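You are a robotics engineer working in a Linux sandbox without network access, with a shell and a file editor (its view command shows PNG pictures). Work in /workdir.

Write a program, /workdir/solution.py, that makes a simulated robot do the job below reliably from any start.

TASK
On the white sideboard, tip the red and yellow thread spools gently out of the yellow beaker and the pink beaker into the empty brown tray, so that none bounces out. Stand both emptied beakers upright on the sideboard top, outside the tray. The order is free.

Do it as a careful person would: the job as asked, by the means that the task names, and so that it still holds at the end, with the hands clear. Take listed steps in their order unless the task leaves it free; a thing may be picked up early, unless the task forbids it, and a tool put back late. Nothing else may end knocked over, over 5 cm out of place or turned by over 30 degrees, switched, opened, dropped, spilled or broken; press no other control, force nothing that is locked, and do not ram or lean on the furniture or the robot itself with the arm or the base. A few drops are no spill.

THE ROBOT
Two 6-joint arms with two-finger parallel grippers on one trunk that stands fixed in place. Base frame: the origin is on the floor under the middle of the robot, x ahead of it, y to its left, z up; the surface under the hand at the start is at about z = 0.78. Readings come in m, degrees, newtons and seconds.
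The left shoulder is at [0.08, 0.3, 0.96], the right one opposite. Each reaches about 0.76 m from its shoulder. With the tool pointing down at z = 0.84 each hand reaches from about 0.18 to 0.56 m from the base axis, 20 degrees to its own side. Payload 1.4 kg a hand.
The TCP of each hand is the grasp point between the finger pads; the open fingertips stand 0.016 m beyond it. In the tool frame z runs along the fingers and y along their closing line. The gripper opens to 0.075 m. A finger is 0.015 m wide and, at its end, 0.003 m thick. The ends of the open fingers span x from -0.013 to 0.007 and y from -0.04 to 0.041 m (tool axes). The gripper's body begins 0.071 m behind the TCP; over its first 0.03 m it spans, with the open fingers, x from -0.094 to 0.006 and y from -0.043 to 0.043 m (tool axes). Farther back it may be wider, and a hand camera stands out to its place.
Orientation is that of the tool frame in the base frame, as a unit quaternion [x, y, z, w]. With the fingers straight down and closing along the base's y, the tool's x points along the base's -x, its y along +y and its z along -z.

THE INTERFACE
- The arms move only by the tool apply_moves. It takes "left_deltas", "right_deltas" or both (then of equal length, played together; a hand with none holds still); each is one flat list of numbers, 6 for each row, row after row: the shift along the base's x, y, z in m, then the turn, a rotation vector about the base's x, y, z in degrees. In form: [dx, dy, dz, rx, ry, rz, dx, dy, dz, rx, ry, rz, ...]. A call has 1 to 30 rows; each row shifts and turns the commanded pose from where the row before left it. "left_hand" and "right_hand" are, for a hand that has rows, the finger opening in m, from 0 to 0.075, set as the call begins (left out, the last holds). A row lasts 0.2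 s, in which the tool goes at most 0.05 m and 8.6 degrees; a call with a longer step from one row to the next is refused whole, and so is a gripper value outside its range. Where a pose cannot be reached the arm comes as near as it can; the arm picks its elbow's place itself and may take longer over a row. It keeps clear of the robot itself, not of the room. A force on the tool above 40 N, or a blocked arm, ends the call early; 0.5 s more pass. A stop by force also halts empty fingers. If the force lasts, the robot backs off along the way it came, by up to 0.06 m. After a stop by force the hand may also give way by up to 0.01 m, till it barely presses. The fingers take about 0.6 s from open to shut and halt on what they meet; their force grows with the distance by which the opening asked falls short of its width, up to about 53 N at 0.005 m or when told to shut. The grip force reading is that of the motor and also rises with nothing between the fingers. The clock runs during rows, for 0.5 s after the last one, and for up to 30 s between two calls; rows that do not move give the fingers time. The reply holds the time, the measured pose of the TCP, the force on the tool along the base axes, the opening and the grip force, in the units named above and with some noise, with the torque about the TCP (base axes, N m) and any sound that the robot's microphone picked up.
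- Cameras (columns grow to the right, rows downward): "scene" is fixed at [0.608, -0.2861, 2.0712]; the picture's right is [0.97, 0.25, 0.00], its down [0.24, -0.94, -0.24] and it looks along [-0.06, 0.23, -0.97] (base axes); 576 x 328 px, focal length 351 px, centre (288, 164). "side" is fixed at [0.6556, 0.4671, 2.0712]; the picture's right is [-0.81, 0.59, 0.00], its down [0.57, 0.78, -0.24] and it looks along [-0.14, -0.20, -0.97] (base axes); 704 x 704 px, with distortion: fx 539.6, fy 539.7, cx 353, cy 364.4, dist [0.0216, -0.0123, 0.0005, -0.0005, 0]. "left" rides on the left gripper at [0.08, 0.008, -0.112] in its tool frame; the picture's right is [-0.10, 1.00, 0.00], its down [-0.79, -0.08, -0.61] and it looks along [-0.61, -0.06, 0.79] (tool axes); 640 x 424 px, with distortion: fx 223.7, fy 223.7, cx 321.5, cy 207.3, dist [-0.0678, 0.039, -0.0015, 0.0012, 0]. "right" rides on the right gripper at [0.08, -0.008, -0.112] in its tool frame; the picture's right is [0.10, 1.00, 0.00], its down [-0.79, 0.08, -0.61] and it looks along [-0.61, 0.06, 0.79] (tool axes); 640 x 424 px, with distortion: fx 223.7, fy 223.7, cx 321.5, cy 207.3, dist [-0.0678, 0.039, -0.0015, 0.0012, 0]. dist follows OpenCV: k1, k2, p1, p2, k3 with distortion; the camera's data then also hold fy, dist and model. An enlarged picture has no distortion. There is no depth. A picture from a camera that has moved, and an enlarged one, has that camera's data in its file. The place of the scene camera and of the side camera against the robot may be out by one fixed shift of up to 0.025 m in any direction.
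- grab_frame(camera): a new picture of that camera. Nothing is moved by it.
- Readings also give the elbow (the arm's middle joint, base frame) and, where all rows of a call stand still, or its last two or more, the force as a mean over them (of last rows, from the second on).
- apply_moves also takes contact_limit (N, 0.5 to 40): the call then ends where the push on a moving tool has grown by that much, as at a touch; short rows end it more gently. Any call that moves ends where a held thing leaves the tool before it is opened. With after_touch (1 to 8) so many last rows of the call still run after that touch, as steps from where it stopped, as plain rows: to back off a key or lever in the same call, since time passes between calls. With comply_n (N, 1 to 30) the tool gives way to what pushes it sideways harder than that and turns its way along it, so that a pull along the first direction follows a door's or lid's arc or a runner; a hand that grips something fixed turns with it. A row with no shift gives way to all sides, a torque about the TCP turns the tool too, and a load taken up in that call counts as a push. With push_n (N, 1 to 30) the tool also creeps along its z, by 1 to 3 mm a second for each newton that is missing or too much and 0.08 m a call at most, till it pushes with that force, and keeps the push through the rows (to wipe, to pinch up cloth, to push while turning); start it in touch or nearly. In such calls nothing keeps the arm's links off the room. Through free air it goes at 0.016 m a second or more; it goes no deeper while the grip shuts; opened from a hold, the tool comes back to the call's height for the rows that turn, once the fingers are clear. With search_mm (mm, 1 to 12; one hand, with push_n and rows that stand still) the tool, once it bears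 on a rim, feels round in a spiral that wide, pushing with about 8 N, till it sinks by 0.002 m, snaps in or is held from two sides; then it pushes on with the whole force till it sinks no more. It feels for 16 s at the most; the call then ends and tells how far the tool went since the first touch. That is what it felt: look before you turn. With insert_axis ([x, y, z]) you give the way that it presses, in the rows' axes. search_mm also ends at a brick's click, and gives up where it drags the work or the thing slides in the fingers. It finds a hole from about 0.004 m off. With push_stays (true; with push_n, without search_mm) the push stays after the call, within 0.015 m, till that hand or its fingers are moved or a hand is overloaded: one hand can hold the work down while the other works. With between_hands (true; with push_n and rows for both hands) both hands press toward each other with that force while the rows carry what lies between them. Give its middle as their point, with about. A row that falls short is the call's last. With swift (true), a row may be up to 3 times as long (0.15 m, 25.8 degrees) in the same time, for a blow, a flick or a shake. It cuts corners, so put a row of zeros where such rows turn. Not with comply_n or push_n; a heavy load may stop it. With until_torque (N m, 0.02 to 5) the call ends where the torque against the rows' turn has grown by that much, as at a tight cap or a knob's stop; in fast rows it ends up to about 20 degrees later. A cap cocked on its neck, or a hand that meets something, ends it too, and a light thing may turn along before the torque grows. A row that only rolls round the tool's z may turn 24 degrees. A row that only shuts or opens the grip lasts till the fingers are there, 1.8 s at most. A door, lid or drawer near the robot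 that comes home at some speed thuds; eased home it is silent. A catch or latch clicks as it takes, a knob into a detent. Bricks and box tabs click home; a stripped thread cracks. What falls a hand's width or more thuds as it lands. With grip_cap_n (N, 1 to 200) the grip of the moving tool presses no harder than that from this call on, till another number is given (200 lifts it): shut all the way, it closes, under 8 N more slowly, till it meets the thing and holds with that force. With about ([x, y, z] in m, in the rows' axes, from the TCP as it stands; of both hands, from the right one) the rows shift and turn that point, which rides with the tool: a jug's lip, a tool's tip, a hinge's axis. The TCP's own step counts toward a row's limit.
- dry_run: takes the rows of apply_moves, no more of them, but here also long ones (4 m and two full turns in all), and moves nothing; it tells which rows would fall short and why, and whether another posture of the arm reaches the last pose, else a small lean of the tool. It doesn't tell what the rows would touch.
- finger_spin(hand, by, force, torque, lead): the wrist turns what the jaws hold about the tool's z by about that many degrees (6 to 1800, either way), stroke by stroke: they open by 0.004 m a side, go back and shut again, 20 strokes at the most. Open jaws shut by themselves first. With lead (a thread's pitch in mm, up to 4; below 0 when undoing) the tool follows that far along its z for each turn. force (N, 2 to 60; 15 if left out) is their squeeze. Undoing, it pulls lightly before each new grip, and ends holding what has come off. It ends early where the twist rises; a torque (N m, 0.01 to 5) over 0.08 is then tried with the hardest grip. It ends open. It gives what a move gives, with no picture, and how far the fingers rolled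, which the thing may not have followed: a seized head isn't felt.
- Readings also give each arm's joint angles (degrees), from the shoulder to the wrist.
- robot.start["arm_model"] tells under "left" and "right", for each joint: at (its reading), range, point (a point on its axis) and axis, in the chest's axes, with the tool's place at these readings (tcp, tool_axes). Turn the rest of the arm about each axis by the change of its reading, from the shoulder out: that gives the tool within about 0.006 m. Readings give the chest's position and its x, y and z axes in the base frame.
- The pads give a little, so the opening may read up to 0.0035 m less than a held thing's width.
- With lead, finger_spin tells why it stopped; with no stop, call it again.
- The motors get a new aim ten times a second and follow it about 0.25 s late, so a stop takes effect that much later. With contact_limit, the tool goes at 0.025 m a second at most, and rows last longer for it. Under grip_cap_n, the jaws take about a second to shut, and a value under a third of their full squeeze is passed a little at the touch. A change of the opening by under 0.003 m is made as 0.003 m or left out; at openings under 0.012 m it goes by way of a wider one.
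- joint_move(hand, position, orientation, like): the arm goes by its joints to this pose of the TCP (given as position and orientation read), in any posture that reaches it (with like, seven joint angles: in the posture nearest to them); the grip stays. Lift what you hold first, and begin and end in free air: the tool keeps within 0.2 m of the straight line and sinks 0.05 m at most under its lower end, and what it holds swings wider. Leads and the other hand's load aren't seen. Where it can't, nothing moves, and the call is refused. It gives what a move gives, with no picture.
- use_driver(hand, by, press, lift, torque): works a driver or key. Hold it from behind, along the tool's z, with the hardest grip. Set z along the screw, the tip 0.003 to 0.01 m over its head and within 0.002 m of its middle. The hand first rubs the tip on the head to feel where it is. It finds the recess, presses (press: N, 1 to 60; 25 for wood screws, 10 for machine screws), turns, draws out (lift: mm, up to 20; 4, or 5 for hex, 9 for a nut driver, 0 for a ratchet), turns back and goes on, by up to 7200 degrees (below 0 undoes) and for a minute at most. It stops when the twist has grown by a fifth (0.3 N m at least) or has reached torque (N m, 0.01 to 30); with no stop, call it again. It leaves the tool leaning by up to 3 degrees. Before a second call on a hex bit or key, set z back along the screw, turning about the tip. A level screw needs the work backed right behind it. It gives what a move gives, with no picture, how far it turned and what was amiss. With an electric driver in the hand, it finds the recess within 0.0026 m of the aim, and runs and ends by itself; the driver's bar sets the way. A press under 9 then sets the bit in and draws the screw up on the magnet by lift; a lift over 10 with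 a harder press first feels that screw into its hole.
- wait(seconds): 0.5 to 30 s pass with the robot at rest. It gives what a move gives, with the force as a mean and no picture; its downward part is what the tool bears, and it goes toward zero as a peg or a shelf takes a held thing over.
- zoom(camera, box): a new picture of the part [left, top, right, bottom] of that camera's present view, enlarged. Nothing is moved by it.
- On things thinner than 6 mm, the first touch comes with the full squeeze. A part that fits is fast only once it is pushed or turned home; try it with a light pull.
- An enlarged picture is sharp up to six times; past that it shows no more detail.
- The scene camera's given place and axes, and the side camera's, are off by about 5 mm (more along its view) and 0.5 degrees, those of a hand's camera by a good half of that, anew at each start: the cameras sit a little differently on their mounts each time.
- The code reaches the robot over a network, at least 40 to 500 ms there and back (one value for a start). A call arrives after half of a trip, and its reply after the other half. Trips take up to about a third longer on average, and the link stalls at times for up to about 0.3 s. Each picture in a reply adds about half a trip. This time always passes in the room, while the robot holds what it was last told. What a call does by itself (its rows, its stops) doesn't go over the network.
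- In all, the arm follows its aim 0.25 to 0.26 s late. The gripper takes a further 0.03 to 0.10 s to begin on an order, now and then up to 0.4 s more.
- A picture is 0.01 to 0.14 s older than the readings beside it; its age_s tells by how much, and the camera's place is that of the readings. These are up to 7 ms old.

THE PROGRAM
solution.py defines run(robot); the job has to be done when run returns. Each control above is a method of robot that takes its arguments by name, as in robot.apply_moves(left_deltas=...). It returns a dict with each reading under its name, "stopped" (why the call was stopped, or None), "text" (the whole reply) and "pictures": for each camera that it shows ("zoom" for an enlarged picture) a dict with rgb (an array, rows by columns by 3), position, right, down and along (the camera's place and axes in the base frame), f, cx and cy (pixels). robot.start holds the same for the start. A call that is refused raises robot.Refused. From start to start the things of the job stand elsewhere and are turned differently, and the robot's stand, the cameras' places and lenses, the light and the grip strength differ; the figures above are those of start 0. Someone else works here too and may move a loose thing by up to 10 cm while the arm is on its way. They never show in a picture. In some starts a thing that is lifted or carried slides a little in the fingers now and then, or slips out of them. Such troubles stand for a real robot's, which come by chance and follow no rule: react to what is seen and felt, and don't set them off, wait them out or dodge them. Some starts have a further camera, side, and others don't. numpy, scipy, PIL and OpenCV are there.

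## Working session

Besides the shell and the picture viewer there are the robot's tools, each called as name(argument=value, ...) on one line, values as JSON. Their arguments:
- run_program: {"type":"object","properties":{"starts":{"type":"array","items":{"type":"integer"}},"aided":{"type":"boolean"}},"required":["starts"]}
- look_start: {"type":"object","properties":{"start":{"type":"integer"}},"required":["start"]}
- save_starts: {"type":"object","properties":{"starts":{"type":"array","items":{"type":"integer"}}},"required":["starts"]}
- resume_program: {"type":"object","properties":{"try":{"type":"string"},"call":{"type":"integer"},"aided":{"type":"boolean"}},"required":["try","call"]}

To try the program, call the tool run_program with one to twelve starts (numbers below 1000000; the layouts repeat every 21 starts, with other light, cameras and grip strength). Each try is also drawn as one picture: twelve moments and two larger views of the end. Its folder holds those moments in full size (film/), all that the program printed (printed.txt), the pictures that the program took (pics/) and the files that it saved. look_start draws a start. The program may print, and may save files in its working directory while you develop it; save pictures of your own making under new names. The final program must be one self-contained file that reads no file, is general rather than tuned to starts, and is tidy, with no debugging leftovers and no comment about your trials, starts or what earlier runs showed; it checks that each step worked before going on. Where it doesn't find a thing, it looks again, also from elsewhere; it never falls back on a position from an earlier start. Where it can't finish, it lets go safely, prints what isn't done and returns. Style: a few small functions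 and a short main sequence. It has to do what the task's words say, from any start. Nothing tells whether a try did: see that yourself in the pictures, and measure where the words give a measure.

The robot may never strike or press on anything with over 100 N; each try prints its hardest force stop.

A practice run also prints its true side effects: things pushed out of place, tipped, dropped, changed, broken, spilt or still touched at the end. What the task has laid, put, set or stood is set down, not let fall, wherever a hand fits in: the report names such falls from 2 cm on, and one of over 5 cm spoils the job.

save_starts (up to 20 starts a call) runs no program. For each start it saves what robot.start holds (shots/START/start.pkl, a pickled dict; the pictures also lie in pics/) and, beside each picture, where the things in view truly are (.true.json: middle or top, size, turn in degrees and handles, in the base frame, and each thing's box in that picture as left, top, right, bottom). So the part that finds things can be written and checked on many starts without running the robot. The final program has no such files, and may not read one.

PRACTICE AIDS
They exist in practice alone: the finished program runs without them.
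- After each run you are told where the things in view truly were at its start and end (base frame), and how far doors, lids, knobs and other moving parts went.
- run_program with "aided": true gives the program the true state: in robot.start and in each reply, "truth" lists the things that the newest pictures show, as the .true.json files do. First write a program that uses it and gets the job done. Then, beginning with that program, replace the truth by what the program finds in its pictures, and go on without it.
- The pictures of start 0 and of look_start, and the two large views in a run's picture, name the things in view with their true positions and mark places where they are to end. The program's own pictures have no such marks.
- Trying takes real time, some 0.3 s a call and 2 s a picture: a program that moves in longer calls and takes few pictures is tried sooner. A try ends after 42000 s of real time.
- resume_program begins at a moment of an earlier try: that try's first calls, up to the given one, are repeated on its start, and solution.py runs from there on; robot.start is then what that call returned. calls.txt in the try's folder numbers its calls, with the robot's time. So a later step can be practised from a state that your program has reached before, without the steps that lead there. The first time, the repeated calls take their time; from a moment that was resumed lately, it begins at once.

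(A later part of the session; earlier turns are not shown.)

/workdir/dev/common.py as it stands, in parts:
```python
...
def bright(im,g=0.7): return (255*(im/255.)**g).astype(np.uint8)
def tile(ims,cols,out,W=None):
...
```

run_program(starts=[0,2,3,7,9,11,14,15,18,19], aided=true)

```text
start 0: the program ran to its end; ended at 139 s after 80 calls; force stops 0; side effects: none; picture: runs/006_start0/film.png
truly, at the start (base frame, m): plastic beaker middle [0.52, -0.2, 0.823], turned 0.0 degrees; catch-all tray middle [0.475, 0.098, 0.8], turned -93.0 degrees; thread spool middle [0.52, -0.2, 0.809], turned 0.0 degrees; sideboard top top [0.652, 0.095, 0.78], turned -90.0 degrees; plastic beaker middle [0.52, 0.3, 0.823], turned 0.0 degrees; thread spool middle [0.52, 0.3, 0.809], turned 0.0 degrees; hand sanitiser bottle middle [0.41, -0.445, 0.83], turned -60.0 degrees; toothbrush middle [0.451, 0.46, 0.787], turned -30.0 degrees; baby oil bottle middle [0.6, -0.42, 0.868], turned 0.0 degrees; sticky notes pack middle [0.515, 0.056, 0.795], turned -3.0 degrees; hand wipes pack middle [0.505, 0.57, 0.85], turned -15.0 degrees; baby wipes pack middle [0.505, 0.57, 0.807], turned 160.0 degrees; tape roll middle [0.71, 0.2, 0.792], turned 0.0 degrees; carved money toad middle [0.735, 0.4, 0.845], turned 0.0 degrees; card wallet case middle [0.73, -0.42, 0.791], turned 0.0 degrees; sideboard top drawer middle [0.58, 0.095, 0.633], slid to 0.0 (shut 0.0, open 0.363)
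truly, at the end (base frame, m): plastic beaker middle [0.523, -0.201, 0.823], turned 3.0 degrees; catch-all tray middle [0.479, 0.097, 0.8], turned -93.0 degrees; thread spool middle [0.471, 0.008, 0.798], turned -93.0 degrees; sideboard top top [0.652, 0.095, 0.78], turned -90.0 degrees; plastic beaker middle [0.539, 0.296, 0.823], turned -6.0 degrees; thread spool middle [0.443, 0.112, 0.798], turned 170.0 degrees; hand sanitiser bottle middle [0.41, -0.445, 0.83], turned -60.0 degrees; toothbrush middle [0.451, 0.46, 0.787], turned -30.0 degrees; ballpoint pen middle [0.45, 0.687, 0.784], turned 5.0 degrees; hand wipes pack middle [0.505, 0.57, 0.85], turned -15.0 degrees; baby wipes pack middle [0.505, 0.57, 0.807], turned 160.0 degrees
truly, parts that move: sideboard top drawer slides from 0 (shut) to 363 (open) mm: 0 at the start, 0 to 0 on the way, 0 at the end; sideboard near door turns from 0 (shut) to 100 (open) degrees: 0 at the start, 0 to 0 on the way, 0 at the end; sideboard second drawer slides from 0 (shut) to 363 (open) mm: 0 at the start, 0 to 0 on the way, 0 at the end
  settle [1.3 0.4 2.6] [1.  0.5 1.7]
  settle [-1.9  0.2 -1.4] [0.4 0.2 0.7]
width 0.0653 14.6
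lifted true-read [-0. -0. -2.] tilt 1 1.0 lag [-3.  1. -9.] w 0.0653 [([0.517, 0.3, 0.878], 1)]
plan lip [0.44 0.06] head 80.0 roll 0.0 z [0.065 0.018 0.018 0.018 0.028] land 0.058 slack 15.0 cost 0.023
mid true-read [ 4.  1. -5.] tilt 60 62.0 lag [-1.  4. -1.] w 0.0646 [([0.479, 0.114, 0.844], 65)]
entry true-read [  1.   1. -12.] tilt 81 88.0 lag [-1.  3. -0.] w 0.0646 [([0.432, 0.012, 0.85], 87)]
T106 true-read [ -1.  -4. -13.] tilt 99 107.0 lag [ 2. -2. 12.] w 0.0646 [([0.433, 0.009, 0.83], 104)]
T124 true-read [ -4.  -8. -14.] tilt 115 123.0 lag [-2. -0. -1.] w 0.0646 [([0.443, 0.112, 0.798], 90)]
  settle [-1.9 -1.6  1.6] [-2.5 -0.4 -4.8]
above true-read [ 6. -2.  5.] tilt 8 1.0 lag [-4. -2. -3.] w 0.0643 []
  settle [1.  0.4 3.8] [-0.8 -0.1 -1.4]
  settle [-0.8 -0.1  2.9] [-1.6 -0.6 -2.1]
width 0.067 14.1
lifted true-read [-1. -1. -1.] tilt 1 1.0 lag [ -3.  -0. -11.] w 0.067 [([0.518, -0.201, 0.877], 1)]
plan lip [0.512 0.   ] head 150.0 roll 0.0 z [0.065 0.041 0.033 0.031 0.058] land 0.049 slack 8.0 cost 0.046
mid true-read [-0.  2. -2.] tilt 61 63.0 lag [-3. -1. -1.] w 0.067 [([0.568, -0.124, 0.86], 66)]
entry true-read [-4. -1. -5.] tilt 84 87.0 lag [-1. -2.  1.] w 0.067 [([0.552, -0.034, 0.86], 89)]
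T106 true-read [-2. -2. -9.] tilt 102 105.0 lag [-0. -2. -7.] w 0.067 [([0.531, -0.012, 0.825], 107)]
T124 true-read [  1.  -2. -11.] tilt 120 123.0 lag [ -1.  -2. -13.] w 0.067 [([0.471, 0.008, 0.798], 90)]
  settle [ 1.2 -0.4  2. ] [-0.3 -0.5 -1.7]
above true-read [-1. -1. -0.] tilt 1 0.0 lag [ 1. -1.  0.] w 0.0663 []

start 2: the program ran to its end; ended at 127 s after 78 calls; force stops 0; side effects: none; picture: runs/006_start2/film.png
truly, at the start (base frame, m): plastic beaker middle [0.57, -0.3, 0.823], turned 0.0 degrees; catch-all tray middle [0.563, -0.041, 0.8], turned 80.0 degrees; thread spool middle [0.57, -0.3, 0.809], turned 0.0 degrees; sideboard top top [0.702, -0.005, 0.78], turned -90.0 degrees; plastic beaker middle [0.57, 0.2, 0.823], turned 0.0 degrees; thread spool middle [0.57, 0.2, 0.809], turned 0.0 degrees; toothbrush middle [0.501, 0.36, 0.787], turned -30.0 degrees; hand sanitiser bottle middle [0.46, -0.545, 0.83], turned -60.0 degrees; hand wipes pack middle [0.555, 0.47, 0.85], turned -15.0 degrees; baby wipes pack middle [0.555, 0.47, 0.807], turned 160.0 degrees; ballpoint pen middle [0.5, 0.587, 0.784], turned 5.0 degrees; sticky notes pack middle [0.528, 0.005, 0.795], turned 170.0 degrees; baby oil bottle middle [0.65, -0.52, 0.868], turned 0.0 degrees; cotton pads pack middle [0.745, 0.412, 0.825], turned -5.0 degrees; carved money toad middle [0.785, 0.3, 0.845], turned 0.0 degrees; sideboard far door middle [0.453, 0.405, 0.48], turned to 0.0 degrees (shut 0.0, open 100.0)
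truly, at the end (base frame, m): plastic beaker middle [0.574, -0.3, 0.823], turned 0.0 degrees; catch-all tray middle [0.563, -0.047, 0.8], turned 80.0 degrees; thread spool middle [0.538, -0.14, 0.798], turned -7.0 degrees; sideboard top top [0.702, -0.005, 0.78], turned -90.0 degrees; plastic beaker middle [0.574, 0.198, 0.823], turned -4.0 degrees; thread spool middle [0.587, 0.068, 0.798], turned 172.0 degrees; hand sanitiser bottle middle [0.46, -0.545, 0.83], turned -60.0 degrees
truly, parts that move: sideboard far door turns from 0 (shut) to 100 (open) degrees: 0 at the start, 0 to 0 on the way, 0 at the end; sideboard top drawer slides from 0 (shut) to 363 (open) mm: 0 at the start, 0 to 0 on the way, 0 at the end; sideboard second drawer slides from 0 (shut) to 363 (open) mm: 0 at the start, 0 to 0 on the way, 0 at the end; sideboard near door turns from 0 (shut) to 100 (open) degrees: 0 at the start, 0 to 0 on the way, 0 at the end
  settle [ 1.1 -0.7  3.3] [-0.2  0.3 -0.5]
  settle [-1.4 -0.9  4.4] [-1.4  0.2 -1.6]
width 0.0672 13.8
lifted true-read [-0.  1. -1.] tilt 1 1.0 lag [ -4.  -0. -13.] w 0.0672 [([0.568, 0.2, 0.874], 1)]
plan lip [ 0.536 -0.048] head 70.0 roll -15.0 z [0.065 0.017 0.017 0.019 0.035] land 0.068 slack 11.0 cost 0.025
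mid true-read [-2. -1. -4.] tilt 61 61.0 lag [-1.  4.  2.] w 0.0672 [([0.562, 0.003, 0.858], 66)]
entry true-read [-3. -2. -5.] tilt 88 87.0 lag [ 0.  4. -4.] w 0.0664 [([0.517, -0.097, 0.855], 93)]
T106 true-read [-6. -5. -3.] tilt 106 105.0 lag [ 1. -1.  5.] w 0.0664 [([0.528, -0.069, 0.822], 112)]
T124 true-read [-7. -4. -0.] tilt 124 123.0 lag [ 3. -1.  9.] w 0.0664 [([0.541, -0.043, 0.83], 162)]
  settle [ 1.1 -2.2  1.4] [-0.1 -0.8  0. ]
above true-read [ 1. -0.  1.] tilt 0 0.0 lag [ 1. -3.  1.] w 0.0664 [([0.588, 0.074, 0.798], 90)]
  settle [ 1.3 -0.7  3.7] [0.6 0.1 0.3]
  settle [-0.2 -0.6  3.6] [-0.8  0.1 -1.6]
width 0.0655 13.1
lifted true-read [ 0.  0. -2.] tilt 1 1.0 lag [ -4.  -1. -12.] w 0.0655 [([0.566, -0.302, 0.874], 1)]
plan lip [ 0.536 -0.048] head 280.0 roll 15.0 z [0.065 0.017 0.017 0.019 0.035] land 0.067 slack 11.0 cost 0.025
mid true-read [-4.  8.  0.] tilt 63 61.0 lag [-0. -4.  0.] w 0.0655 [([0.554, -0.096, 0.855], 68)]
entry true-read [-1. 10.  2.] tilt 92 87.0 lag [ 1. -4. -0.] w 0.0655 [([0.521, 0.012, 0.867], 96), ([0.588, 0.074, 0.798], 90)]
T106 true-read [-6. 10.  8.] tilt 109 105.0 lag [1. 1. 3.] w 0.0655 [([0.519, 0.008, 0.845], 114), ([0.588, 0.074, 0.798], 90)]
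T124 true-read [-8.  7. 13.] tilt 127 123.0 lag [1. 2. 3.] w 0.0655 [([0.538, -0.135, 0.798], 90), ([0.588, 0.074, 0.798], 90)]
  settle [-0.4  3.1  2.1] [-0.4 -0.1 -0.6]
above true-read [ 1.  3. -0.] tilt 0 0.0 lag [-1.  3.  1.] w 0.0655 []

start 3: the program ran to its end; ended at 149 s after 80 calls; force stops 0; side effects: none; picture: runs/006_start3/film.png
truly, at the start (base frame, m): plastic beaker middle [0.47, -0.25, 0.823], turned 0.0 degrees; catch-all tray middle [0.497, -0.081, 0.8], turned 5.0 degrees; thread spool middle [0.47, -0.25, 0.809], turned 0.0 degrees; sideboard top top [0.602, 0.045, 0.78], turned -90.0 degrees; plastic beaker middle [0.47, 0.25, 0.823], turned 0.0 degrees; thread spool middle [0.47, 0.25, 0.809], turned 0.0 degrees; toothbrush middle [0.401, 0.41, 0.787], turned -30.0 degrees; hand sanitiser bottle middle [0.36, -0.495, 0.83], turned -60.0 degrees; hand wipes pack middle [0.455, 0.52, 0.85], turned -15.0 degrees; baby oil bottle middle [0.55, -0.47, 0.868], turned 0.0 degrees; baby wipes pack middle [0.455, 0.52, 0.807], turned 160.0 degrees; carved money toad middle [0.685, 0.35, 0.845], turned 0.0 degrees; cotton pads pack middle [0.645, 0.462, 0.825], turned -5.0 degrees; sticky notes pack middle [0.533, -0.035, 0.795], turned 95.0 degrees; tape roll middle [0.66, 0.15, 0.792], turned 0.0 degrees; card wallet case middle [0.68, -0.47, 0.791], turned 0.0 degrees
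truly, at the end (base frame, m): plastic beaker middle [0.474, -0.249, 0.823], turned 1.0 degrees; catch-all tray middle [0.497, -0.081, 0.8], turned 5.0 degrees; thread spool middle [0.466, -0.086, 0.798], turned -175.0 degrees; sideboard top top [0.602, 0.045, 0.78], turned -90.0 degrees; plastic beaker middle [0.473, 0.247, 0.823], turned -3.0 degrees; thread spool middle [0.396, -0.066, 0.798], turned 151.0 degrees; hand sanitiser bottle middle [0.36, -0.495, 0.83], turned -60.0 degrees; ballpoint pen middle [0.4, 0.637, 0.784], turned 5.0 degrees; hand wipes pack middle [0.455, 0.52, 0.85], turned -15.0 degrees; toothbrush middle [0.401, 0.41, 0.787], turned -30.0 degrees; baby wipes pack middle [0.455, 0.52, 0.807], turned 160.0 degrees
truly, parts that move: sideboard near door turns from 0 (shut) to 100 (open) degrees: 0 at the start, 0 to 0 on the way, 0 at the end; sideboard top drawer slides from 0 (shut) to 363 (open) mm: 0 at the start, 0 to 0 on the way, 0 at the end
  settle [ 1.4 -0.6  2.6] [-1.   0.1 -0.7]
  settle [-3.   0.5 -0.4] [ 1.2 -0.3  2.6]
width 0.0648 11.1
lifted true-read [-1. -1. -1.] tilt 1 1.0 lag [ -4.   1. -10.] w 0.0648 [([0.465, 0.249, 0.878], 1)]
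plan lip [ 0.44 -0.12] head 50.0 roll -15.0 z [0.065 0.04  0.025 0.023 0.04 ] land 0.064 slack 18.0 cost 0.032
mid true-read [ 6.  4. -5.] tilt 54 57.0 lag [-1.  3.  1.] w 0.0648 [([0.496, 0.001, 0.868], 59)]
entry true-read [  6.   7. -12.] tilt 82 87.0 lag [1. 2. 2.] w 0.0648 [([0.47, -0.25, 0.809], 0), ([0.408, -0.149, 0.853], 86)]
T106 true-read [  3.   2. -15.] tilt 100 105.0 lag [ 0. -0.  4.] w 0.0648 [([0.47, -0.25, 0.809], 0), ([0.464, -0.091, 0.798], 90)]
T124 true-read [  2.  -2. -18.] tilt 118 123.0 lag [-0. -2.  3.] w 0.0648 [([0.47, -0.25, 0.809], 0), ([0.464, -0.091, 0.798], 90)]
  settle [-0.9 -2.1  1.6] [-1.   0.2 -2. ]
above true-read [ 1. -1. -1.] tilt 1 1.0 lag [-2. -2. -0.] w 0.0648 []
  settle [1.3 0.1 2.7] [-0.3 -0.3 -0.7]
  settle [-2.8  0.  -0.4] [1.5 0.1 2.2]
width 0.0662 14.4
lifted true-read [ 0.  0. -2.] tilt 1 1.0 lag [-4.  0. -9.] w 0.0662 [([0.466, -0.249, 0.878], 1)]
plan lip [ 0.536 -0.048] head 280.0 roll 0.0 z [0.065 0.041 0.033 0.026 0.046] land 0.048 slack 11.0 cost 0.036
mid true-read [-0.  2. -6.] tilt 63 64.0 lag [-0. -4.  0.] w 0.0662 [([0.531, -0.082, 0.867], 68), ([0.464, -0.091, 0.798], 90)]
entry true-read [-1.  3. -7.] tilt 86 87.0 lag [ 0. -4.  1.] w 0.0662 [([0.526, 0.004, 0.858], 92), ([0.464, -0.091, 0.798], 90)]
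T106 true-read [-4.  7. -6.] tilt 104 105.0 lag [0. 1. 2.] w 0.0662 [([0.536, -0.075, 0.819], 93), ([0.464, -0.091, 0.798], 90)]
T124 true-read [-5.  8. -5.] tilt 121 123.0 lag [-1.  1.  1.] w 0.0662 [([0.536, -0.075, 0.819], 93), ([0.464, -0.091, 0.798], 90)]
  settle [-0.8  1.4  1.5] [-0.9 -0.2 -1. ]
above true-read [-0.  1. -1.] tilt 0 0.0 lag [-2.  1.  0.] w 0.0662 []

start 7: the program ran to its end; ended at 30 s after 21 calls; force stops 0; side effects: beaker tipped; picture: runs/006_start7/film.png
truly, at the start (base frame, m): plastic beaker middle [0.52, -0.3, 0.823], turned 0.0 degrees; catch-all tray middle [0.511, -0.037, 0.8], turned 88.0 degrees; thread spool middle [0.52, -0.3, 0.809], turned 0.0 degrees; sideboard top top [0.652, -0.005, 0.78], turned -90.0 degrees; plastic beaker middle [0.52, 0.2, 0.823], turned 0.0 degrees; thread spool middle [0.52, 0.2, 0.809], turned 0.0 degrees; hand sanitiser bottle middle [0.41, -0.545, 0.83], turned -60.0 degrees; toothbrush middle [0.451, 0.36, 0.787], turned -30.0 degrees; hand wipes pack middle [0.505, 0.47, 0.85], turned -15.0 degrees; baby wipes pack middle [0.505, 0.47, 0.807], turned 160.0 degrees; baby oil bottle middle [0.6, -0.52, 0.868], turned 0.0 degrees; ballpoint pen middle [0.45, 0.587, 0.784], turned 5.0 degrees; sticky notes pack middle [0.47, 0.004, 0.795], turned 178.0 degrees; cotton pads pack middle [0.695, 0.412, 0.825], turned -5.0 degrees; carved money toad middle [0.735, 0.3, 0.845], turned 0.0 degrees; tape roll middle [0.71, 0.1, 0.792], turned 0.0 degrees
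truly, at the end (base frame, m): plastic beaker middle [0.52, -0.3, 0.823], turned 0.0 degrees; catch-all tray middle [0.511, -0.037, 0.8], turned 88.0 degrees; thread spool middle [0.52, -0.3, 0.809], turned 0.0 degrees; sideboard top top [0.652, -0.005, 0.78], turned -90.0 degrees; plastic beaker middle [0.581, 0.161, 0.81], turned 51.0 degrees; thread spool middle [0.573, 0.168, 0.798], turned 68.0 degrees; toothbrush middle [0.451, 0.36, 0.787], turned -30.0 degrees; sticky notes pack middle [0.47, 0.004, 0.795], turned 178.0 degrees; tape roll middle [0.71, 0.1, 0.792], turned 0.0 degrees; carved money toad middle [0.735, 0.3, 0.845], turned 0.0 degrees; hand wipes pack middle [0.505, 0.47, 0.85], turned -15.0 degrees; baby wipes pack middle [0.505, 0.47, 0.807], turned 160.0 degrees; cotton pads pack middle [0.695, 0.412, 0.825], turned -5.0 degrees; hand sanitiser bottle middle [0.41, -0.545, 0.83], turned -60.0 degrees; tissues pack middle [0.835, 0.18, 0.805], turned 0.0 degrees; plasters box middle [0.8, 0.03, 0.795], turned -90.0 degrees
truly, parts that move: sideboard near door turns from 0 (shut) to 100 (open) degrees: 0 at the start, 0 to 0 on the way, 0 at the end; sideboard top drawer slides from 0 (shut) to 363 (open) mm: 0 at the start, 0 to 0 on the way, 0 at the end
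  settle [0.5 1.4 1.4] [ 0.4 -0.1  0.4]
  settle [-3.4  0.3 -3.6] [1.6 0.3 0. ]
width 0.0679 11.4
TROUBLE the left arm was stopped: stopped in row 7 (left hand): the held thing left the tool; the commanded pose is now the measured one lbow: [0.0451, -0.219, 1.203]
left joints allow a turn about the tool's z of: [120.0, -120.0]
chest position: [-0.0002, 0.0001, 0.96]
chest axes: [[1.0, 0.0, 0.0], [0.0, 1.0, 0.0], [0.0, 0.0, 1.0]]
stopped in row 7 (left hand): the held thing left the tool; the commanded pose is now the measured one
[('plastic beaker', [0.52, -0.3, 0.823], 0), ('thread spool', [0.52, -0.3, 0.809], 0), ('plastic beaker', [0.581, 0.161, 0.81], 86), ('thread spool', [0.573, 0.168, 0.798], 91)]

start 9: the program ran to its end; ended at 156 s after 80 calls; force stops 0; side effects: none; picture: runs/006_start9/film.png
truly, at the start (base frame, m): plastic beaker middle [0.52, -0.25, 0.823], turned 0.0 degrees; catch-all tray middle [0.508, -0.029, 0.8], turned 109.0 degrees; thread spool middle [0.52, -0.25, 0.809], turned 0.0 degrees; sideboard top top [0.652, 0.045, 0.78], turned -90.0 degrees; plastic beaker middle [0.52, 0.25, 0.823], turned 0.0 degrees; thread spool middle [0.52, 0.25, 0.809], turned 0.0 degrees; toothbrush middle [0.451, 0.41, 0.787], turned -30.0 degrees; hand sanitiser bottle middle [0.41, -0.495, 0.83], turned -60.0 degrees; hand wipes pack middle [0.505, 0.52, 0.85], turned -15.0 degrees; baby wipes pack middle [0.505, 0.52, 0.807], turned 160.0 degrees; baby oil bottle middle [0.6, -0.47, 0.868], turned 0.0 degrees; sticky notes pack middle [0.455, -0.004, 0.795], turned -161.0 degrees; cotton pads pack middle [0.695, 0.462, 0.825], turned -5.0 degrees; carved money toad middle [0.735, 0.35, 0.845], turned 0.0 degrees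; ballpoint pen middle [0.45, 0.637, 0.784], turned 5.0 degrees; tape roll middle [0.71, 0.15, 0.792], turned 0.0 degrees
truly, at the end (base frame, m): plastic beaker middle [0.53, -0.246, 0.823], turned 3.0 degrees; catch-all tray middle [0.511, -0.042, 0.8], turned 109.0 degrees; thread spool middle [0.544, -0.133, 0.798], turned -171.0 degrees; sideboard top top [0.652, 0.045, 0.78], turned -90.0 degrees; plastic beaker middle [0.525, 0.248, 0.823], turned -6.0 degrees; thread spool middle [0.558, 0.02, 0.798], turned -71.0 degrees; hand sanitiser bottle middle [0.41, -0.495, 0.83], turned -60.0 degrees; ballpoint pen middle [0.45, 0.637, 0.784], turned 5.0 degrees; hand wipes pack middle [0.505, 0.52, 0.85], turned -15.0 degrees; toothbrush middle [0.451, 0.41, 0.787], turned -30.0 degrees; baby wipes pack middle [0.505, 0.52, 0.807], turned 160.0 degrees
truly, parts that move: sideboard near door turns from 0 (shut) to 100 (open) degrees: 0 at the start, 0 to 0 on the way, 0 at the end; sideboard top drawer slides from 0 (shut) to 363 (open) mm: 0 at the start, 0 to 0 on the way, 0 at the end; sideboard second drawer slides from 0 (shut) to 363 (open) mm: 0 at the start, 0 to 0 on the way, 0 at the end
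  settle [ 1.2 -0.8  2.1] [-0.4  0.1 -0.7]
  settle [-3.6  0.  -1.3] [ 2.2 -0.2  2.5]
width 0.0658 12.9
lifted true-read [-0. -1. -2.] tilt 2 2.0 lag [ -4.   0. -11.] w 0.0658 [([0.516, 0.251, 0.877], 2)]
plan lip [ 0.488 -0.048] head 80.0 roll 0.0 z [0.065 0.031 0.018 0.018 0.028] land 0.068 slack 5.0 cost 0.034
mid true-read [ 5. 10. -1.] tilt 63 64.0 lag [-2.  4. -0.] w 0.064 [([0.53, 0.04, 0.865], 68)]
entry true-read [ 7. 13. -5.] tilt 84 88.0 lag [-0.  2.  3.] w 0.064 [([0.485, -0.087, 0.862], 89)]
T106 true-read [ 5. 11. -6.] tilt 102 105.0 lag [-2. -1. -5.] w 0.064 [([0.483, -0.083, 0.821], 107)]
T124 true-read [ 7. 10. -6.] tilt 121 124.0 lag [ 1. -1.  6.] w 0.064 [([0.503, -0.031, 0.827], 141)]
  settle [-0.7 -1.7  1.9] [-0.6 -1.1 -0. ]
above true-read [ 1. -2.  1.] tilt 2 1.0 lag [-1. -3.  2.] w 0.064 []
  settle [0.8 0.6 3.3] [-1.2 -0.3 -1.2]
  settle [-1.8  0.5  3.3] [-0.5  0.2 -1.2]
width 0.064 15.3
lifted true-read [-0. -0. -7.] tilt 1 1.0 lag [ -4.   1. -10.] w 0.064 [([0.518, -0.248, 0.871], 1)]
plan lip [ 0.488 -0.024] head 290.0 roll 0.0 z [0.065 0.018 0.018 0.018 0.023] land 0.058 slack 17.0 cost 0.023
mid true-read [ 2. -5. -6.] tilt 60 63.0 lag [-1. -3.  1.] w 0.064 [([0.511, -0.074, 0.849], 65), ([0.557, 0.027, 0.798], 90)]
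entry true-read [ 2. -7. -6.] tilt 81 87.0 lag [ 0. -2.  1.] w 0.064 [([0.471, 0.016, 0.858], 86), ([0.557, 0.027, 0.798], 90)]
T106 true-read [ 1. -4. -8.] tilt 99 106.0 lag [ 1.  0. 10.] w 0.064 [([0.475, 0.016, 0.834], 104), ([0.557, 0.027, 0.798], 90)]
T124 true-read [ 2.  1. -9.] tilt 117 123.0 lag [0. 1. 4.] w 0.064 [([0.509, -0.081, 0.798], 90), ([0.557, 0.027, 0.798], 90)]
  settle [-0.1  1.2  2.3] [0.3 0.1 0.1]
above true-read [-0.  2. -7.] tilt 1 0.0 lag [0. 1. 2.] w 0.064 [([0.544, -0.133, 0.798], 90)]

start 11: the program ran to its end; ended at 148 s after 80 calls; force stops 0; side effects: none; picture: runs/006_start11/film.png
truly, at the start (base frame, m): plastic beaker middle [0.52, -0.2, 0.823], turned 0.0 degrees; catch-all tray middle [0.545, -0.047, 0.8], turned 3.0 degrees; thread spool middle [0.52, -0.2, 0.809], turned 0.0 degrees; sideboard top top [0.652, 0.095, 0.78], turned -90.0 degrees; plastic beaker middle [0.52, 0.3, 0.823], turned 0.0 degrees; thread spool middle [0.52, 0.3, 0.809], turned 0.0 degrees; hand sanitiser bottle middle [0.41, -0.445, 0.83], turned -60.0 degrees; toothbrush middle [0.451, 0.46, 0.787], turned -30.0 degrees; baby oil bottle middle [0.6, -0.42, 0.868], turned 0.0 degrees; hand wipes pack middle [0.505, 0.57, 0.85], turned -15.0 degrees; baby wipes pack middle [0.505, 0.57, 0.807], turned 160.0 degrees; tape roll middle [0.71, 0.2, 0.792], turned 0.0 degrees; carved money toad middle [0.735, 0.4, 0.845], turned 0.0 degrees; sticky notes pack middle [0.583, -0.003, 0.795], turned 93.0 degrees; card wallet case middle [0.73, -0.42, 0.791], turned 0.0 degrees; cotton pads pack middle [0.695, 0.512, 0.825], turned -5.0 degrees
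truly, at the end (base frame, m): plastic beaker middle [0.525, -0.2, 0.823], turned 0.0 degrees; catch-all tray middle [0.549, -0.047, 0.8], turned 2.0 degrees; thread spool middle [0.59, -0.005, 0.82], turned 7.0 degrees; sideboard top top [0.652, 0.095, 0.78], turned -90.0 degrees; plastic beaker middle [0.52, 0.299, 0.823], turned 0.0 degrees; thread spool middle [0.513, -0.051, 0.798], turned 131.0 degrees; hand sanitiser bottle middle [0.41, -0.445, 0.83], turned -60.0 degrees; toothbrush middle [0.451, 0.46, 0.787], turned -30.0 degrees; hand wipes pack middle [0.505, 0.57, 0.85], turned -15.0 degrees; ballpoint pen middle [0.45, 0.687, 0.784], turned 5.0 degrees; baby wipes pack middle [0.505, 0.57, 0.807], turned 160.0 degrees
truly, parts that move: sideboard near door turns from 0 (shut) to 100 (open) degrees: 0 at the start, 0 to 0 on the way, 0 at the end; sideboard top drawer slides from 0 (shut) to 363 (open) mm: 0 at the start, 0 to 0 on the way, 0 at the end; sideboard second drawer slides from 0 (shut) to 363 (open) mm: 0 at the start, 0 to 0 on the way, 0 at the end
  settle [2.5 0.4 4.6] [-1.3  0.6 -1.8]
  settle [-0.5  0.   3.9] [-2.5  0.  -3.3]
width 0.0628 13.9
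lifted true-read [-1. -0. -1.] tilt 1 1.0 lag [ -4.  -0. -11.] w 0.0628 [([0.516, 0.301, 0.876], 1)]
plan lip [ 0.536 -0.036] head 220.0 roll 15.0 z [0.065 0.017 0.017 0.028 0.046] land 0.064 slack 14.0 cost 0.034
mid true-read [-3. -3. -0.] tilt 59 60.0 lag [-2.  2.  1.] w 0.0628 [([0.598, 0.142, 0.869], 64)]
entry true-read [-11.   3.  -5.] tilt 84 87.0 lag [-1.  0.  3.] w 0.0628 [([0.562, 0.006, 0.861], 88)]
T106 true-read [-5.  3. -5.] tilt 106 106.0 lag [ 1. -0.  7.] w 0.0628 [([0.56, -0.013, 0.83], 111)]
T124 true-read [-2.  1. -9.] tilt 123 123.0 lag [ 0. -0. -2.] w 0.063 [([0.512, -0.051, 0.798], 90)]
  settle [-0.2 -0.5  1.3] [-0.7 -0.1 -1.2]
above true-read [-3. -2. -0.] tilt 4 1.0 lag [-1. -1.  0.] w 0.063 []
  settle [1.8 0.2 3.7] [-1.  -0.2 -1.6]
  settle [-1.2 -0.2  1.4] [-1.2 -0.2 -0.4]
width 0.0674 15.5
lifted true-read [-1.  1. -2.] tilt 1 1.0 lag [ -4.  -1. -11.] w 0.0674 [([0.517, -0.2, 0.877], 1)]
plan lip [ 0.632 -0.06 ] head 120.0 roll -30.0 z [0.065 0.034 0.023 0.033 0.048] land 0.056 slack 10.0 cost 0.043
mid true-read [ 1. -2. -2.] tilt 53 52.0 lag [-2. -1.  0.] w 0.0674 [([0.621, -0.165, 0.868], 58)]
entry true-read [ 1. -3. -4.] tilt 88 88.0 lag [-0. -1. -2.] w 0.0672 [([0.661, -0.111, 0.859], 93)]
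T106 true-read [ 2. -4. -2.] tilt 105 105.0 lag [ 2.  1. 12.] w 0.0672 [([0.661, -0.102, 0.848], 111)]
T124 true-read [ 1. -3. -1.] tilt 124 123.0 lag [ 2. -0. 10.] w 0.0672 [([0.59, -0.005, 0.82], 90)]
  settle [-0.3 -1.5  1.9] [-0.8 -0.6 -2.1]
above true-read [-0.  0. -1.] tilt 0 0.0 lag [-1. -2. -0.] w 0.0672 []

start 14: the program ran to its end; ended at 121 s after 78 calls; force stops 0; side effects: none; picture: runs/006_start14/film.png
truly, at the start (base frame, m): plastic beaker middle [0.57, -0.25, 0.823], turned 0.0 degrees; catch-all tray middle [0.551, -0.001, 0.8], turned -71.0 degrees; thread spool middle [0.57, -0.25, 0.809], turned 0.0 degrees; sideboard top top [0.702, 0.045, 0.78], turned -90.0 degrees; plastic beaker middle [0.57, 0.25, 0.823], turned 0.0 degrees; thread spool middle [0.57, 0.25, 0.809], turned 0.0 degrees; toothbrush middle [0.501, 0.41, 0.787], turned -30.0 degrees; hand sanitiser bottle middle [0.46, -0.495, 0.83], turned -60.0 degrees; hand wipes pack middle [0.555, 0.52, 0.85], turned -15.0 degrees; baby wipes pack middle [0.555, 0.52, 0.807], turned 160.0 degrees; baby oil bottle middle [0.65, -0.47, 0.868], turned 0.0 degrees; sticky notes pack middle [0.604, -0.025, 0.795], turned 19.0 degrees; ballpoint pen middle [0.5, 0.637, 0.784], turned 5.0 degrees; cotton pads pack middle [0.745, 0.462, 0.825], turned -5.0 degrees; carved money toad middle [0.785, 0.35, 0.845], turned 0.0 degrees; tape roll middle [0.76, 0.15, 0.792], turned 0.0 degrees
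truly, at the end (base frame, m): plastic beaker middle [0.575, -0.244, 0.823], turned 3.0 degrees; catch-all tray middle [0.552, -0.006, 0.8], turned -70.0 degrees; thread spool middle [0.611, -0.111, 0.798], turned 21.0 degrees; sideboard top top [0.702, 0.045, 0.78], turned -90.0 degrees; plastic beaker middle [0.574, 0.246, 0.823], turned 0.0 degrees; thread spool middle [0.479, 0.039, 0.798], turned -131.0 degrees; hand sanitiser bottle middle [0.46, -0.495, 0.83], turned -60.0 degrees
truly, parts that move: sideboard near door turns from 0 (shut) to 100 (open) degrees: 0 at the start, 0 to 0 on the way, 0 at the end; sideboard top drawer slides from 0 (shut) to 363 (open) mm: 0 at the start, 0 to 0 on the way, 0 at the end; sideboard second drawer slides from 0 (shut) to 363 (open) mm: 0 at the start, 0 to 0 on the way, 0 at the end
  settle [2.4 1.  3.8] [-0.9  0.  -0.6]
  settle [-1.   1.4  3.9] [-1.4  0.5 -2.9]
width 0.0665 14.2
lifted true-read [-1. -0. -1.] tilt 2 1.0 lag [ -5.   2. -12.] w 0.0665 [([0.566, 0.25, 0.875], 2)]
plan lip [ 0.536 -0.012] head 70.0 roll -15.0 z [0.065 0.033 0.017 0.03  0.048] land 0.071 slack 18.0 cost 0.036
mid true-read [ -6. -10.  -2.] tilt 61 60.0 lag [ 0.  5. -1.] w 0.0665 [([0.556, 0.039, 0.853], 66)]
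entry true-read [ -6. -13.  -3.] tilt 89 87.0 lag [1. 4. 0.] w 0.0665 [([0.507, -0.071, 0.863], 94)]
T106 true-read [-11. -15.   2.] tilt 107 105.0 lag [1. 0. 4.] w 0.0665 [([0.506, -0.068, 0.839], 112)]
T124 true-read [-14. -14.   5.] tilt 125 123.0 lag [ 1. -0.  3.] w 0.0665 [([0.477, 0.042, 0.798], 90)]
  settle [-0.9 -0.7  2.5] [-0.9  0.1 -1.7]
above true-read [-1. -2. -0.] tilt 1 1.0 lag [-2. -1.  1.] w 0.0665 []
  settle [-0.1 -0.3  2.1] [ 0.2 -0.4  0.5]
  settle [-2.4 -1.4  1.8] [-0.2 -0.8 -0.4]
width 0.0666 14.1
lifted true-read [-1.  0. -1.] tilt 1 1.0 lag [ -4.  -1. -12.] w 0.0666 [([0.567, -0.248, 0.875], 1)]
plan lip [ 0.56  -0.012] head 290.0 roll 15.0 z [0.065 0.017 0.017 0.02  0.041] land 0.068 slack 11.0 cost 0.027
mid true-read [-10.  17.  -4.] tilt 59 58.0 lag [-1. -5.  1.] w 0.0666 [([0.573, -0.052, 0.855], 64)]
entry true-read [ 3. 21. -6.] tilt 91 87.0 lag [ 2. -5.  1.] w 0.0666 [([0.541, 0.055, 0.859], 96), ([0.477, 0.042, 0.798], 90)]
T106 true-read [-8. 23. -0.] tilt 108 105.0 lag [-0.  1.  3.] w 0.0666 [([0.531, 0.054, 0.836], 113), ([0.477, 0.042, 0.798], 90)]
T124 true-read [-12.  21.   6.] tilt 126 123.0 lag [-1.  0.  2.] w 0.0666 [([0.558, 0.002, 0.83], 164), ([0.477, 0.042, 0.798], 90)]
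  settle [-1.4  1.4  1.6] [-1.4  0.9 -1.1]
above true-read [ 1.  3. -1.] tilt 1 1.0 lag [-3.  2.  0.] w 0.0661 [([0.611, -0.111, 0.798], 90)]

start 15: the program ran to its end; ended at 131 s after 79 calls; force stops 0; side effects: none; picture: runs/006_start15/film.png
truly, at the start (base frame, m): plastic beaker middle [0.52, -0.3, 0.823], turned 0.0 degrees; catch-all tray middle [0.541, -0.044, 0.8], turned 94.0 degrees; thread spool middle [0.52, -0.3, 0.809], turned 0.0 degrees; sideboard top top [0.652, -0.005, 0.78], turned -90.0 degrees; plastic beaker middle [0.52, 0.2, 0.823], turned 0.0 degrees; thread spool middle [0.52, 0.2, 0.809], turned 0.0 degrees; hand sanitiser bottle middle [0.41, -0.545, 0.83], turned -60.0 degrees; toothbrush middle [0.451, 0.36, 0.787], turned -30.0 degrees; hand wipes pack middle [0.505, 0.47, 0.85], turned -15.0 degrees; baby wipes pack middle [0.505, 0.47, 0.807], turned 160.0 degrees; baby oil bottle middle [0.6, -0.52, 0.868], turned 0.0 degrees; ballpoint pen middle [0.45, 0.587, 0.784], turned 5.0 degrees; cotton pads pack middle [0.695, 0.412, 0.825], turned -5.0 degrees; sticky notes pack middle [0.497, -0.007, 0.795], turned -176.0 degrees; carved money toad middle [0.735, 0.3, 0.845], turned 0.0 degrees; tape roll middle [0.71, 0.1, 0.792], turned 0.0 degrees
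truly, at the end (base frame, m): plastic beaker middle [0.523, -0.299, 0.823], turned 0.0 degrees; catch-all tray middle [0.542, -0.059, 0.8], turned 94.0 degrees; thread spool middle [0.526, -0.111, 0.798], turned -165.0 degrees; sideboard top top [0.652, -0.005, 0.78], turned -90.0 degrees; plastic beaker middle [0.524, 0.2, 0.823], turned 0.0 degrees; thread spool middle [0.622, -0.039, 0.798], turned -177.0 degrees; hand sanitiser bottle middle [0.41, -0.545, 0.83], turned -60.0 degrees; ballpoint pen middle [0.45, 0.587, 0.784], turned 5.0 degrees; hand wipes pack middle [0.505, 0.47, 0.85], turned -15.0 degrees; toothbrush middle [0.451, 0.36, 0.787], turned -30.0 degrees; baby wipes pack middle [0.505, 0.47, 0.807], turned 160.0 degrees
truly, parts that move: sideboard near door turns from 0 (shut) to 100 (open) degrees: 0 at the start, 0 to 0 on the way, 0 at the end; sideboard top drawer slides from 0 (shut) to 363 (open) mm: 0 at the start, 0 to 0 on the way, 0 at the end; sideboard second drawer slides from 0 (shut) to 363 (open) mm: 0 at the start, 0 to 0 on the way, 0 at the end
  settle [ 1.7 -1.8  5.5] [-0.8 -0.1 -1.5]
  settle [-1.1  0.3  3.2] [-0.6 -0.1 -2.7]
width 0.0665 13.9
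lifted true-read [ 0. -1. -1.] tilt 1 1.0 lag [ -4.   1. -11.] w 0.0665 [([0.516, 0.201, 0.877], 1)]
plan lip [ 0.512 -0.036] head 60.0 roll -15.0 z [0.065 0.036 0.017 0.02  0.036] land 0.068 slack 16.0 cost 0.026
mid true-read [ 3.  6. -1.] tilt 56 57.0 lag [1. 3. 0.] w 0.0665 [([0.534, 0.029, 0.859], 62)]
entry true-read [ 4.  8. -3.] tilt 86 87.0 lag [2. 2. 1.] w 0.0665 [([0.492, -0.073, 0.861], 91)]
T106 true-read [ 3.  5. -4.] tilt 105 106.0 lag [ 1. -1. 14.] w 0.0665 [([0.494, -0.072, 0.842], 110)]
T124 true-read [ 4.  5. -5.] tilt 122 123.0 lag [ 1. -1.  2.] w 0.0665 [([0.538, 0.002, 0.82], 90)]
  settle [ 0.3 -2.2  3. ] [ 0.   0.5 -1.2]
above true-read [ 1. -0. -0.] tilt 0 0.0 lag [ 0. -2.  2.] w 0.0665 []
  settle [ 2.7 -0.8  2.1] [-0.2 -0.3  0. ]
  settle [-4.1 -1.3 -1.4] [2.5 0.1 2.5]
width 0.0655 15.8
lifted true-read [-1. -0. -1.] tilt 2 2.0 lag [ -3.  -1. -11.] w 0.0655 [([0.517, -0.301, 0.876], 2)]
plan lip [ 0.512 -0.06 ] head 280.0 roll 0.0 z [0.065 0.018 0.018 0.018 0.047] land 0.06 slack 19.0 cost 0.023
mid true-read [-1.  4. -2.] tilt 65 64.0 lag [-1. -4. -0.] w 0.0655 [([0.523, -0.106, 0.854], 70), ([0.622, -0.026, 0.798], 90)]
entry true-read [-0.  5. -3.] tilt 89 87.0 lag [ 2. -4.  2.] w 0.0655 [([0.504, -0.006, 0.864], 94), ([0.622, -0.026, 0.798], 90)]
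T106 true-read [-2.  7.  0.] tilt 106 105.0 lag [ 2. -1.  6.] w 0.0655 [([0.509, -0.034, 0.828], 112), ([0.622, -0.026, 0.798], 90)]
T124 true-read [-4.  6.  2.] tilt 124 123.0 lag [-0.  1.  0.] w 0.0655 [([0.525, -0.098, 0.798], 90), ([0.621, -0.026, 0.798], 90)]
  settle [0.3 2.8 2. ] [ 0.6 -0.  -0.3]
above true-read [-0.  2. -0.] tilt 1 1.0 lag [1. 3. 2.] w 0.0655 []

start 18: the program ran to its end; ended at 131 s after 80 calls; force stops 0; side effects: none; picture: runs/006_start18/film.png
truly, at the start (base frame, m): plastic beaker middle [0.52, -0.25, 0.823], turned 0.0 degrees; catch-all tray middle [0.537, -0.012, 0.8], turned -86.0 degrees; thread spool middle [0.52, -0.25, 0.809], turned 0.0 degrees; sideboard top top [0.652, 0.045, 0.78], turned -90.0 degrees; plastic beaker middle [0.52, 0.25, 0.823], turned 0.0 degrees; thread spool middle [0.52, 0.25, 0.809], turned 0.0 degrees; toothbrush middle [0.451, 0.41, 0.787], turned -30.0 degrees; hand sanitiser bottle middle [0.41, -0.495, 0.83], turned -60.0 degrees; hand wipes pack middle [0.505, 0.52, 0.85], turned -15.0 degrees; baby wipes pack middle [0.505, 0.52, 0.807], turned 160.0 degrees; baby oil bottle middle [0.6, -0.47, 0.868], turned 0.0 degrees; sticky notes pack middle [0.582, -0.049, 0.795], turned 4.0 degrees; cotton pads pack middle [0.695, 0.462, 0.825], turned -5.0 degrees; carved money toad middle [0.735, 0.35, 0.845], turned 0.0 degrees; tape roll middle [0.71, 0.15, 0.792], turned 0.0 degrees; ballpoint pen middle [0.45, 0.637, 0.784], turned 5.0 degrees
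truly, at the end (base frame, m): plastic beaker middle [0.528, -0.248, 0.823], turned 6.0 degrees; catch-all tray middle [0.543, -0.015, 0.8], turned -86.0 degrees; thread spool middle [0.503, -0.098, 0.798], turned 19.0 degrees; sideboard top top [0.652, 0.045, 0.78], turned -90.0 degrees; plastic beaker middle [0.525, 0.25, 0.823], turned -3.0 degrees; thread spool middle [0.523, 0.065, 0.798], turned 177.0 degrees; hand sanitiser bottle middle [0.41, -0.495, 0.83], turned -60.0 degrees; ballpoint pen middle [0.45, 0.637, 0.784], turned 5.0 degrees; hand wipes pack middle [0.505, 0.52, 0.85], turned -15.0 degrees; toothbrush middle [0.451, 0.41, 0.787], turned -30.0 degrees; baby wipes pack middle [0.505, 0.52, 0.807], turned 160.0 degrees
truly, parts that move: sideboard near door turns from 0 (shut) to 100 (open) degrees: 0 at the start, 0 to 0 on the way, 0 at the end; sideboard top drawer slides from 0 (shut) to 363 (open) mm: 0 at the start, 0 to 0 on the way, 0 at the end; sideboard second drawer slides from 0 (shut) to 363 (open) mm: 0 at the start, 0 to 0 on the way, 0 at the end
  settle [ 2.3 -0.2  4.7] [-1.3 -0.1 -2. ]
  settle [-1.5  1.   4.3] [-2.9  0.2 -2.9]
width 0.0642 14.6
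lifted true-read [-0. -0. -1.] tilt 1 1.0 lag [ -5.   1. -11.] w 0.0642 [([0.518, 0.251, 0.877], 1)]
plan lip [0.512 0.   ] head 80.0 roll 0.0 z [0.065 0.018 0.018 0.018 0.022] land 0.068 slack 11.0 cost 0.023
mid true-read [ 5.  8. -2.] tilt 63 65.0 lag [1. 4. 1.] w 0.0642 [([0.544, 0.061, 0.861], 68)]
entry true-read [ 3. 11. -5.] tilt 84 88.0 lag [1. 3. 1.] w 0.0642 [([0.506, -0.039, 0.859], 89)]
T106 true-read [ 3.  7. -7.] tilt 101 105.0 lag [-3.  1. -5.] w 0.0642 [([0.503, -0.037, 0.819], 107)]
T124 true-read [  4.   4. -10.] tilt 120 123.0 lag [ 1. -2.  6.] w 0.0642 [([0.523, 0.065, 0.798], 90)]
  settle [ 0.4 -4.   0.6] [ 0.2  1.7 -0.1]
above true-read [ 1. -2.  0.] tilt 1 0.0 lag [ 1. -2.  0.] w 0.0639 []
  settle [ 2.1 -0.2  3.6] [-1.  -1.  -1.7]
  settle [-2.9 -0.7  0.2] [ 0.8 -0.3  0.3]
width 0.066 11.9
lifted true-read [ 0.  1. -1.] tilt 1 1.0 lag [ -5.  -1. -12.] w 0.0648 [([0.517, -0.252, 0.876], 1)]
plan lip [ 0.512 -0.024] head 280.0 roll 0.0 z [0.065 0.031 0.02  0.018 0.026] land 0.06 slack 14.0 cost 0.024
mid true-read [ 4. -4.  1.] tilt 63 63.0 lag [-0. -2.  1.] w 0.0642 [([0.534, -0.077, 0.86], 68)]
entry true-read [ 5. -6. -4.] tilt 85 87.0 lag [ 1. -3.  1.] w 0.0642 [([0.509, 0.02, 0.86], 90), ([0.523, 0.065, 0.798], 90)]
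T106 true-read [ 3. -4. -4.] tilt 102 105.0 lag [1. 2. 5.] w 0.0642 [([0.508, 0.02, 0.835], 108), ([0.523, 0.065, 0.798], 90)]
T124 true-read [ 3. -3. -2.] tilt 120 123.0 lag [1. 3. 2.] w 0.0642 [([0.503, -0.098, 0.798], 90), ([0.523, 0.065, 0.798], 90)]
  settle [-2.1  2.3  3.8] [-2.2 -1.  -3.6]
above true-read [3. 4. 2.] tilt 3 1.0 lag [-4.  1.  0.] w 0.0642 []

start 19: the program ran to its end; ended at 130 s after 80 calls; force stops 0; side effects: none; picture: runs/006_start19/film.png
truly, at the start (base frame, m): plastic beaker middle [0.52, -0.25, 0.823], turned 0.0 degrees; catch-all tray middle [0.58, -0.086, 0.8], turned 1.0 degrees; thread spool middle [0.52, -0.25, 0.809], turned 0.0 degrees; sideboard top top [0.652, 0.045, 0.78], turned -90.0 degrees; plastic beaker middle [0.52, 0.25, 0.823], turned 0.0 degrees; thread spool middle [0.52, 0.25, 0.809], turned 0.0 degrees; toothbrush middle [0.451, 0.41, 0.787], turned -30.0 degrees; hand sanitiser bottle middle [0.41, -0.495, 0.83], turned -60.0 degrees; hand wipes pack middle [0.505, 0.52, 0.85], turned -15.0 degrees; baby wipes pack middle [0.505, 0.52, 0.807], turned 160.0 degrees; baby oil bottle middle [0.6, -0.47, 0.868], turned 0.0 degrees; cotton pads pack middle [0.695, 0.462, 0.825], turned -5.0 degrees; carved money toad middle [0.735, 0.35, 0.845], turned 0.0 degrees; sticky notes pack middle [0.619, -0.043, 0.795], turned 91.0 degrees; tape roll middle [0.71, 0.15, 0.792], turned 0.0 degrees; ballpoint pen middle [0.45, 0.637, 0.784], turned 5.0 degrees
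truly, at the end (base frame, m): plastic beaker middle [0.524, -0.249, 0.823], turned 1.0 degrees; catch-all tray middle [0.58, -0.085, 0.8], turned 1.0 degrees; thread spool middle [0.534, -0.109, 0.798], turned 167.0 degrees; sideboard top top [0.652, 0.045, 0.78], turned -90.0 degrees; plastic beaker middle [0.525, 0.249, 0.823], turned -1.0 degrees; thread spool middle [0.532, 0.242, 0.809], turned -24.0 degrees; hand sanitiser bottle middle [0.41, -0.495, 0.83], turned -60.0 degrees; ballpoint pen middle [0.45, 0.637, 0.784], turned 5.0 degrees; hand wipes pack middle [0.505, 0.52, 0.85], turned -15.0 degrees; toothbrush middle [0.451, 0.41, 0.787], turned -30.0 degrees
truly, parts that move: sideboard near door turns from 0 (shut) to 100 (open) degrees: 0 at the start, 0 to 0 on the way, 0 at the end; sideboard top drawer slides from 0 (shut) to 363 (open) mm: 0 at the start, 0 to 0 on the way, 0 at the end; sideboard second drawer slides from 0 (shut) to 363 (open) mm: 0 at the start, 0 to 0 on the way, 0 at the end
  settle [ 1.  -0.2  2.9] [0.1 0.  0.3]
  settle [-3.6  0.3 -0.7] [1.  0.2 2.5]
width 0.0669 13.6
lifted true-read [-0.  0. -1.] tilt 1 1.0 lag [ -4.   0. -10.] w 0.0669 [([0.518, 0.25, 0.878], 1)]
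plan lip [ 0.56 -0.06] head 230.0 roll 30.0 z [0.065 0.037 0.023 0.036 0.051] land 0.072 slack 12.0 cost 0.046
mid true-read [ 1.  4. -2.] tilt 54 54.0 lag [-1. -0. -0.] w 0.0669 [([0.606, 0.117, 0.867], 59)]
entry true-read [ 4.  4. -4.] tilt 88 87.0 lag [-1.  0. -0.] w 0.0669 [([0.598, -0.014, 0.86], 93)]
T106 true-read [ 5.  5. -2.] tilt 106 105.0 lag [ 2. -0.  4.] w 0.0669 [([0.596, -0.019, 0.839], 111)]
T124 true-read [4. 6. 0.] tilt 124 123.0 lag [ 2.  0. -2.] w 0.0669 [([0.588, -0.028, 0.876], 129)]
  settle [-0.8 -0.7  0.8] [-0.8 -0.1 -1.7]
above true-read [ 0. -1. -1.] tilt 1 1.0 lag [-2. -1. -1.] w 0.0669 [([0.529, 0.242, 0.815], 1)]
  settle [ 2.3 -0.9  5.2] [ 0.1 -0.4 -1.8]
  settle [-0.4 -0.6  4.6] [-2.  -0.2 -3.6]
width 0.0651 10.4
lifted true-read [ 1. -1. -0.] tilt 1 1.0 lag [-4. -1. -9.] w 0.0651 [([0.516, -0.251, 0.878], 1)]
plan lip [ 0.5   -0.048] head 280.0 roll 0.0 z [0.065 0.041 0.033 0.026 0.023] land 0.06 slack 16.0 cost 0.036
mid true-read [ 2. -4. -2.] tilt 61 63.0 lag [ 0. -3.  1.] w 0.0651 [([0.517, -0.093, 0.853], 67)]
entry true-read [ 1. -5. -3.] tilt 85 87.0 lag [ 1. -2.  1.] w 0.0651 [([0.491, -0.001, 0.861], 90)]
T106 true-read [ 0. -1. -4.] tilt 103 105.0 lag [1. 0. 2.] w 0.0651 [([0.492, -0.004, 0.845], 108)]
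T124 true-read [ 2. -1. -6.] tilt 121 123.0 lag [1. 1. 4.] w 0.0651 [([0.534, -0.109, 0.798], 90)]
  settle [-0.7  3.   0.5] [-0.4 -1.8 -1.4]
above true-read [ 0.  2. -0.] tilt 0 0.0 lag [-1.  1. -1.] w 0.0651 [([0.534, -0.109, 0.798], 90)]
```

```bash
cd /workdir/dev && cat >> common.py <<'E'
def log(run): return pickle.load(open(glob.glob(f'/workdir/runs/{run}/log.pkl')[0],'rb'))
E
cat > a.py <<'E'
from common import *
ims=[]
for s in (0,2,3,7,9,11,14,18,19):
    lg=log(f'006_start{s}'); e=[x for x in lg if x['tag']=='area' and x['cam']=='scene'][-1]
    im=bright(e['pic']['rgb']).copy(); cv2.putText(im,f"{s} f{e['pic']['f']:.0f}",(5,20),0,0.6,(0,255,0),2); ims.append(im)
tile(ims,3,'t.png',520)
E
python3 a.py
```

```text
(no output)
```

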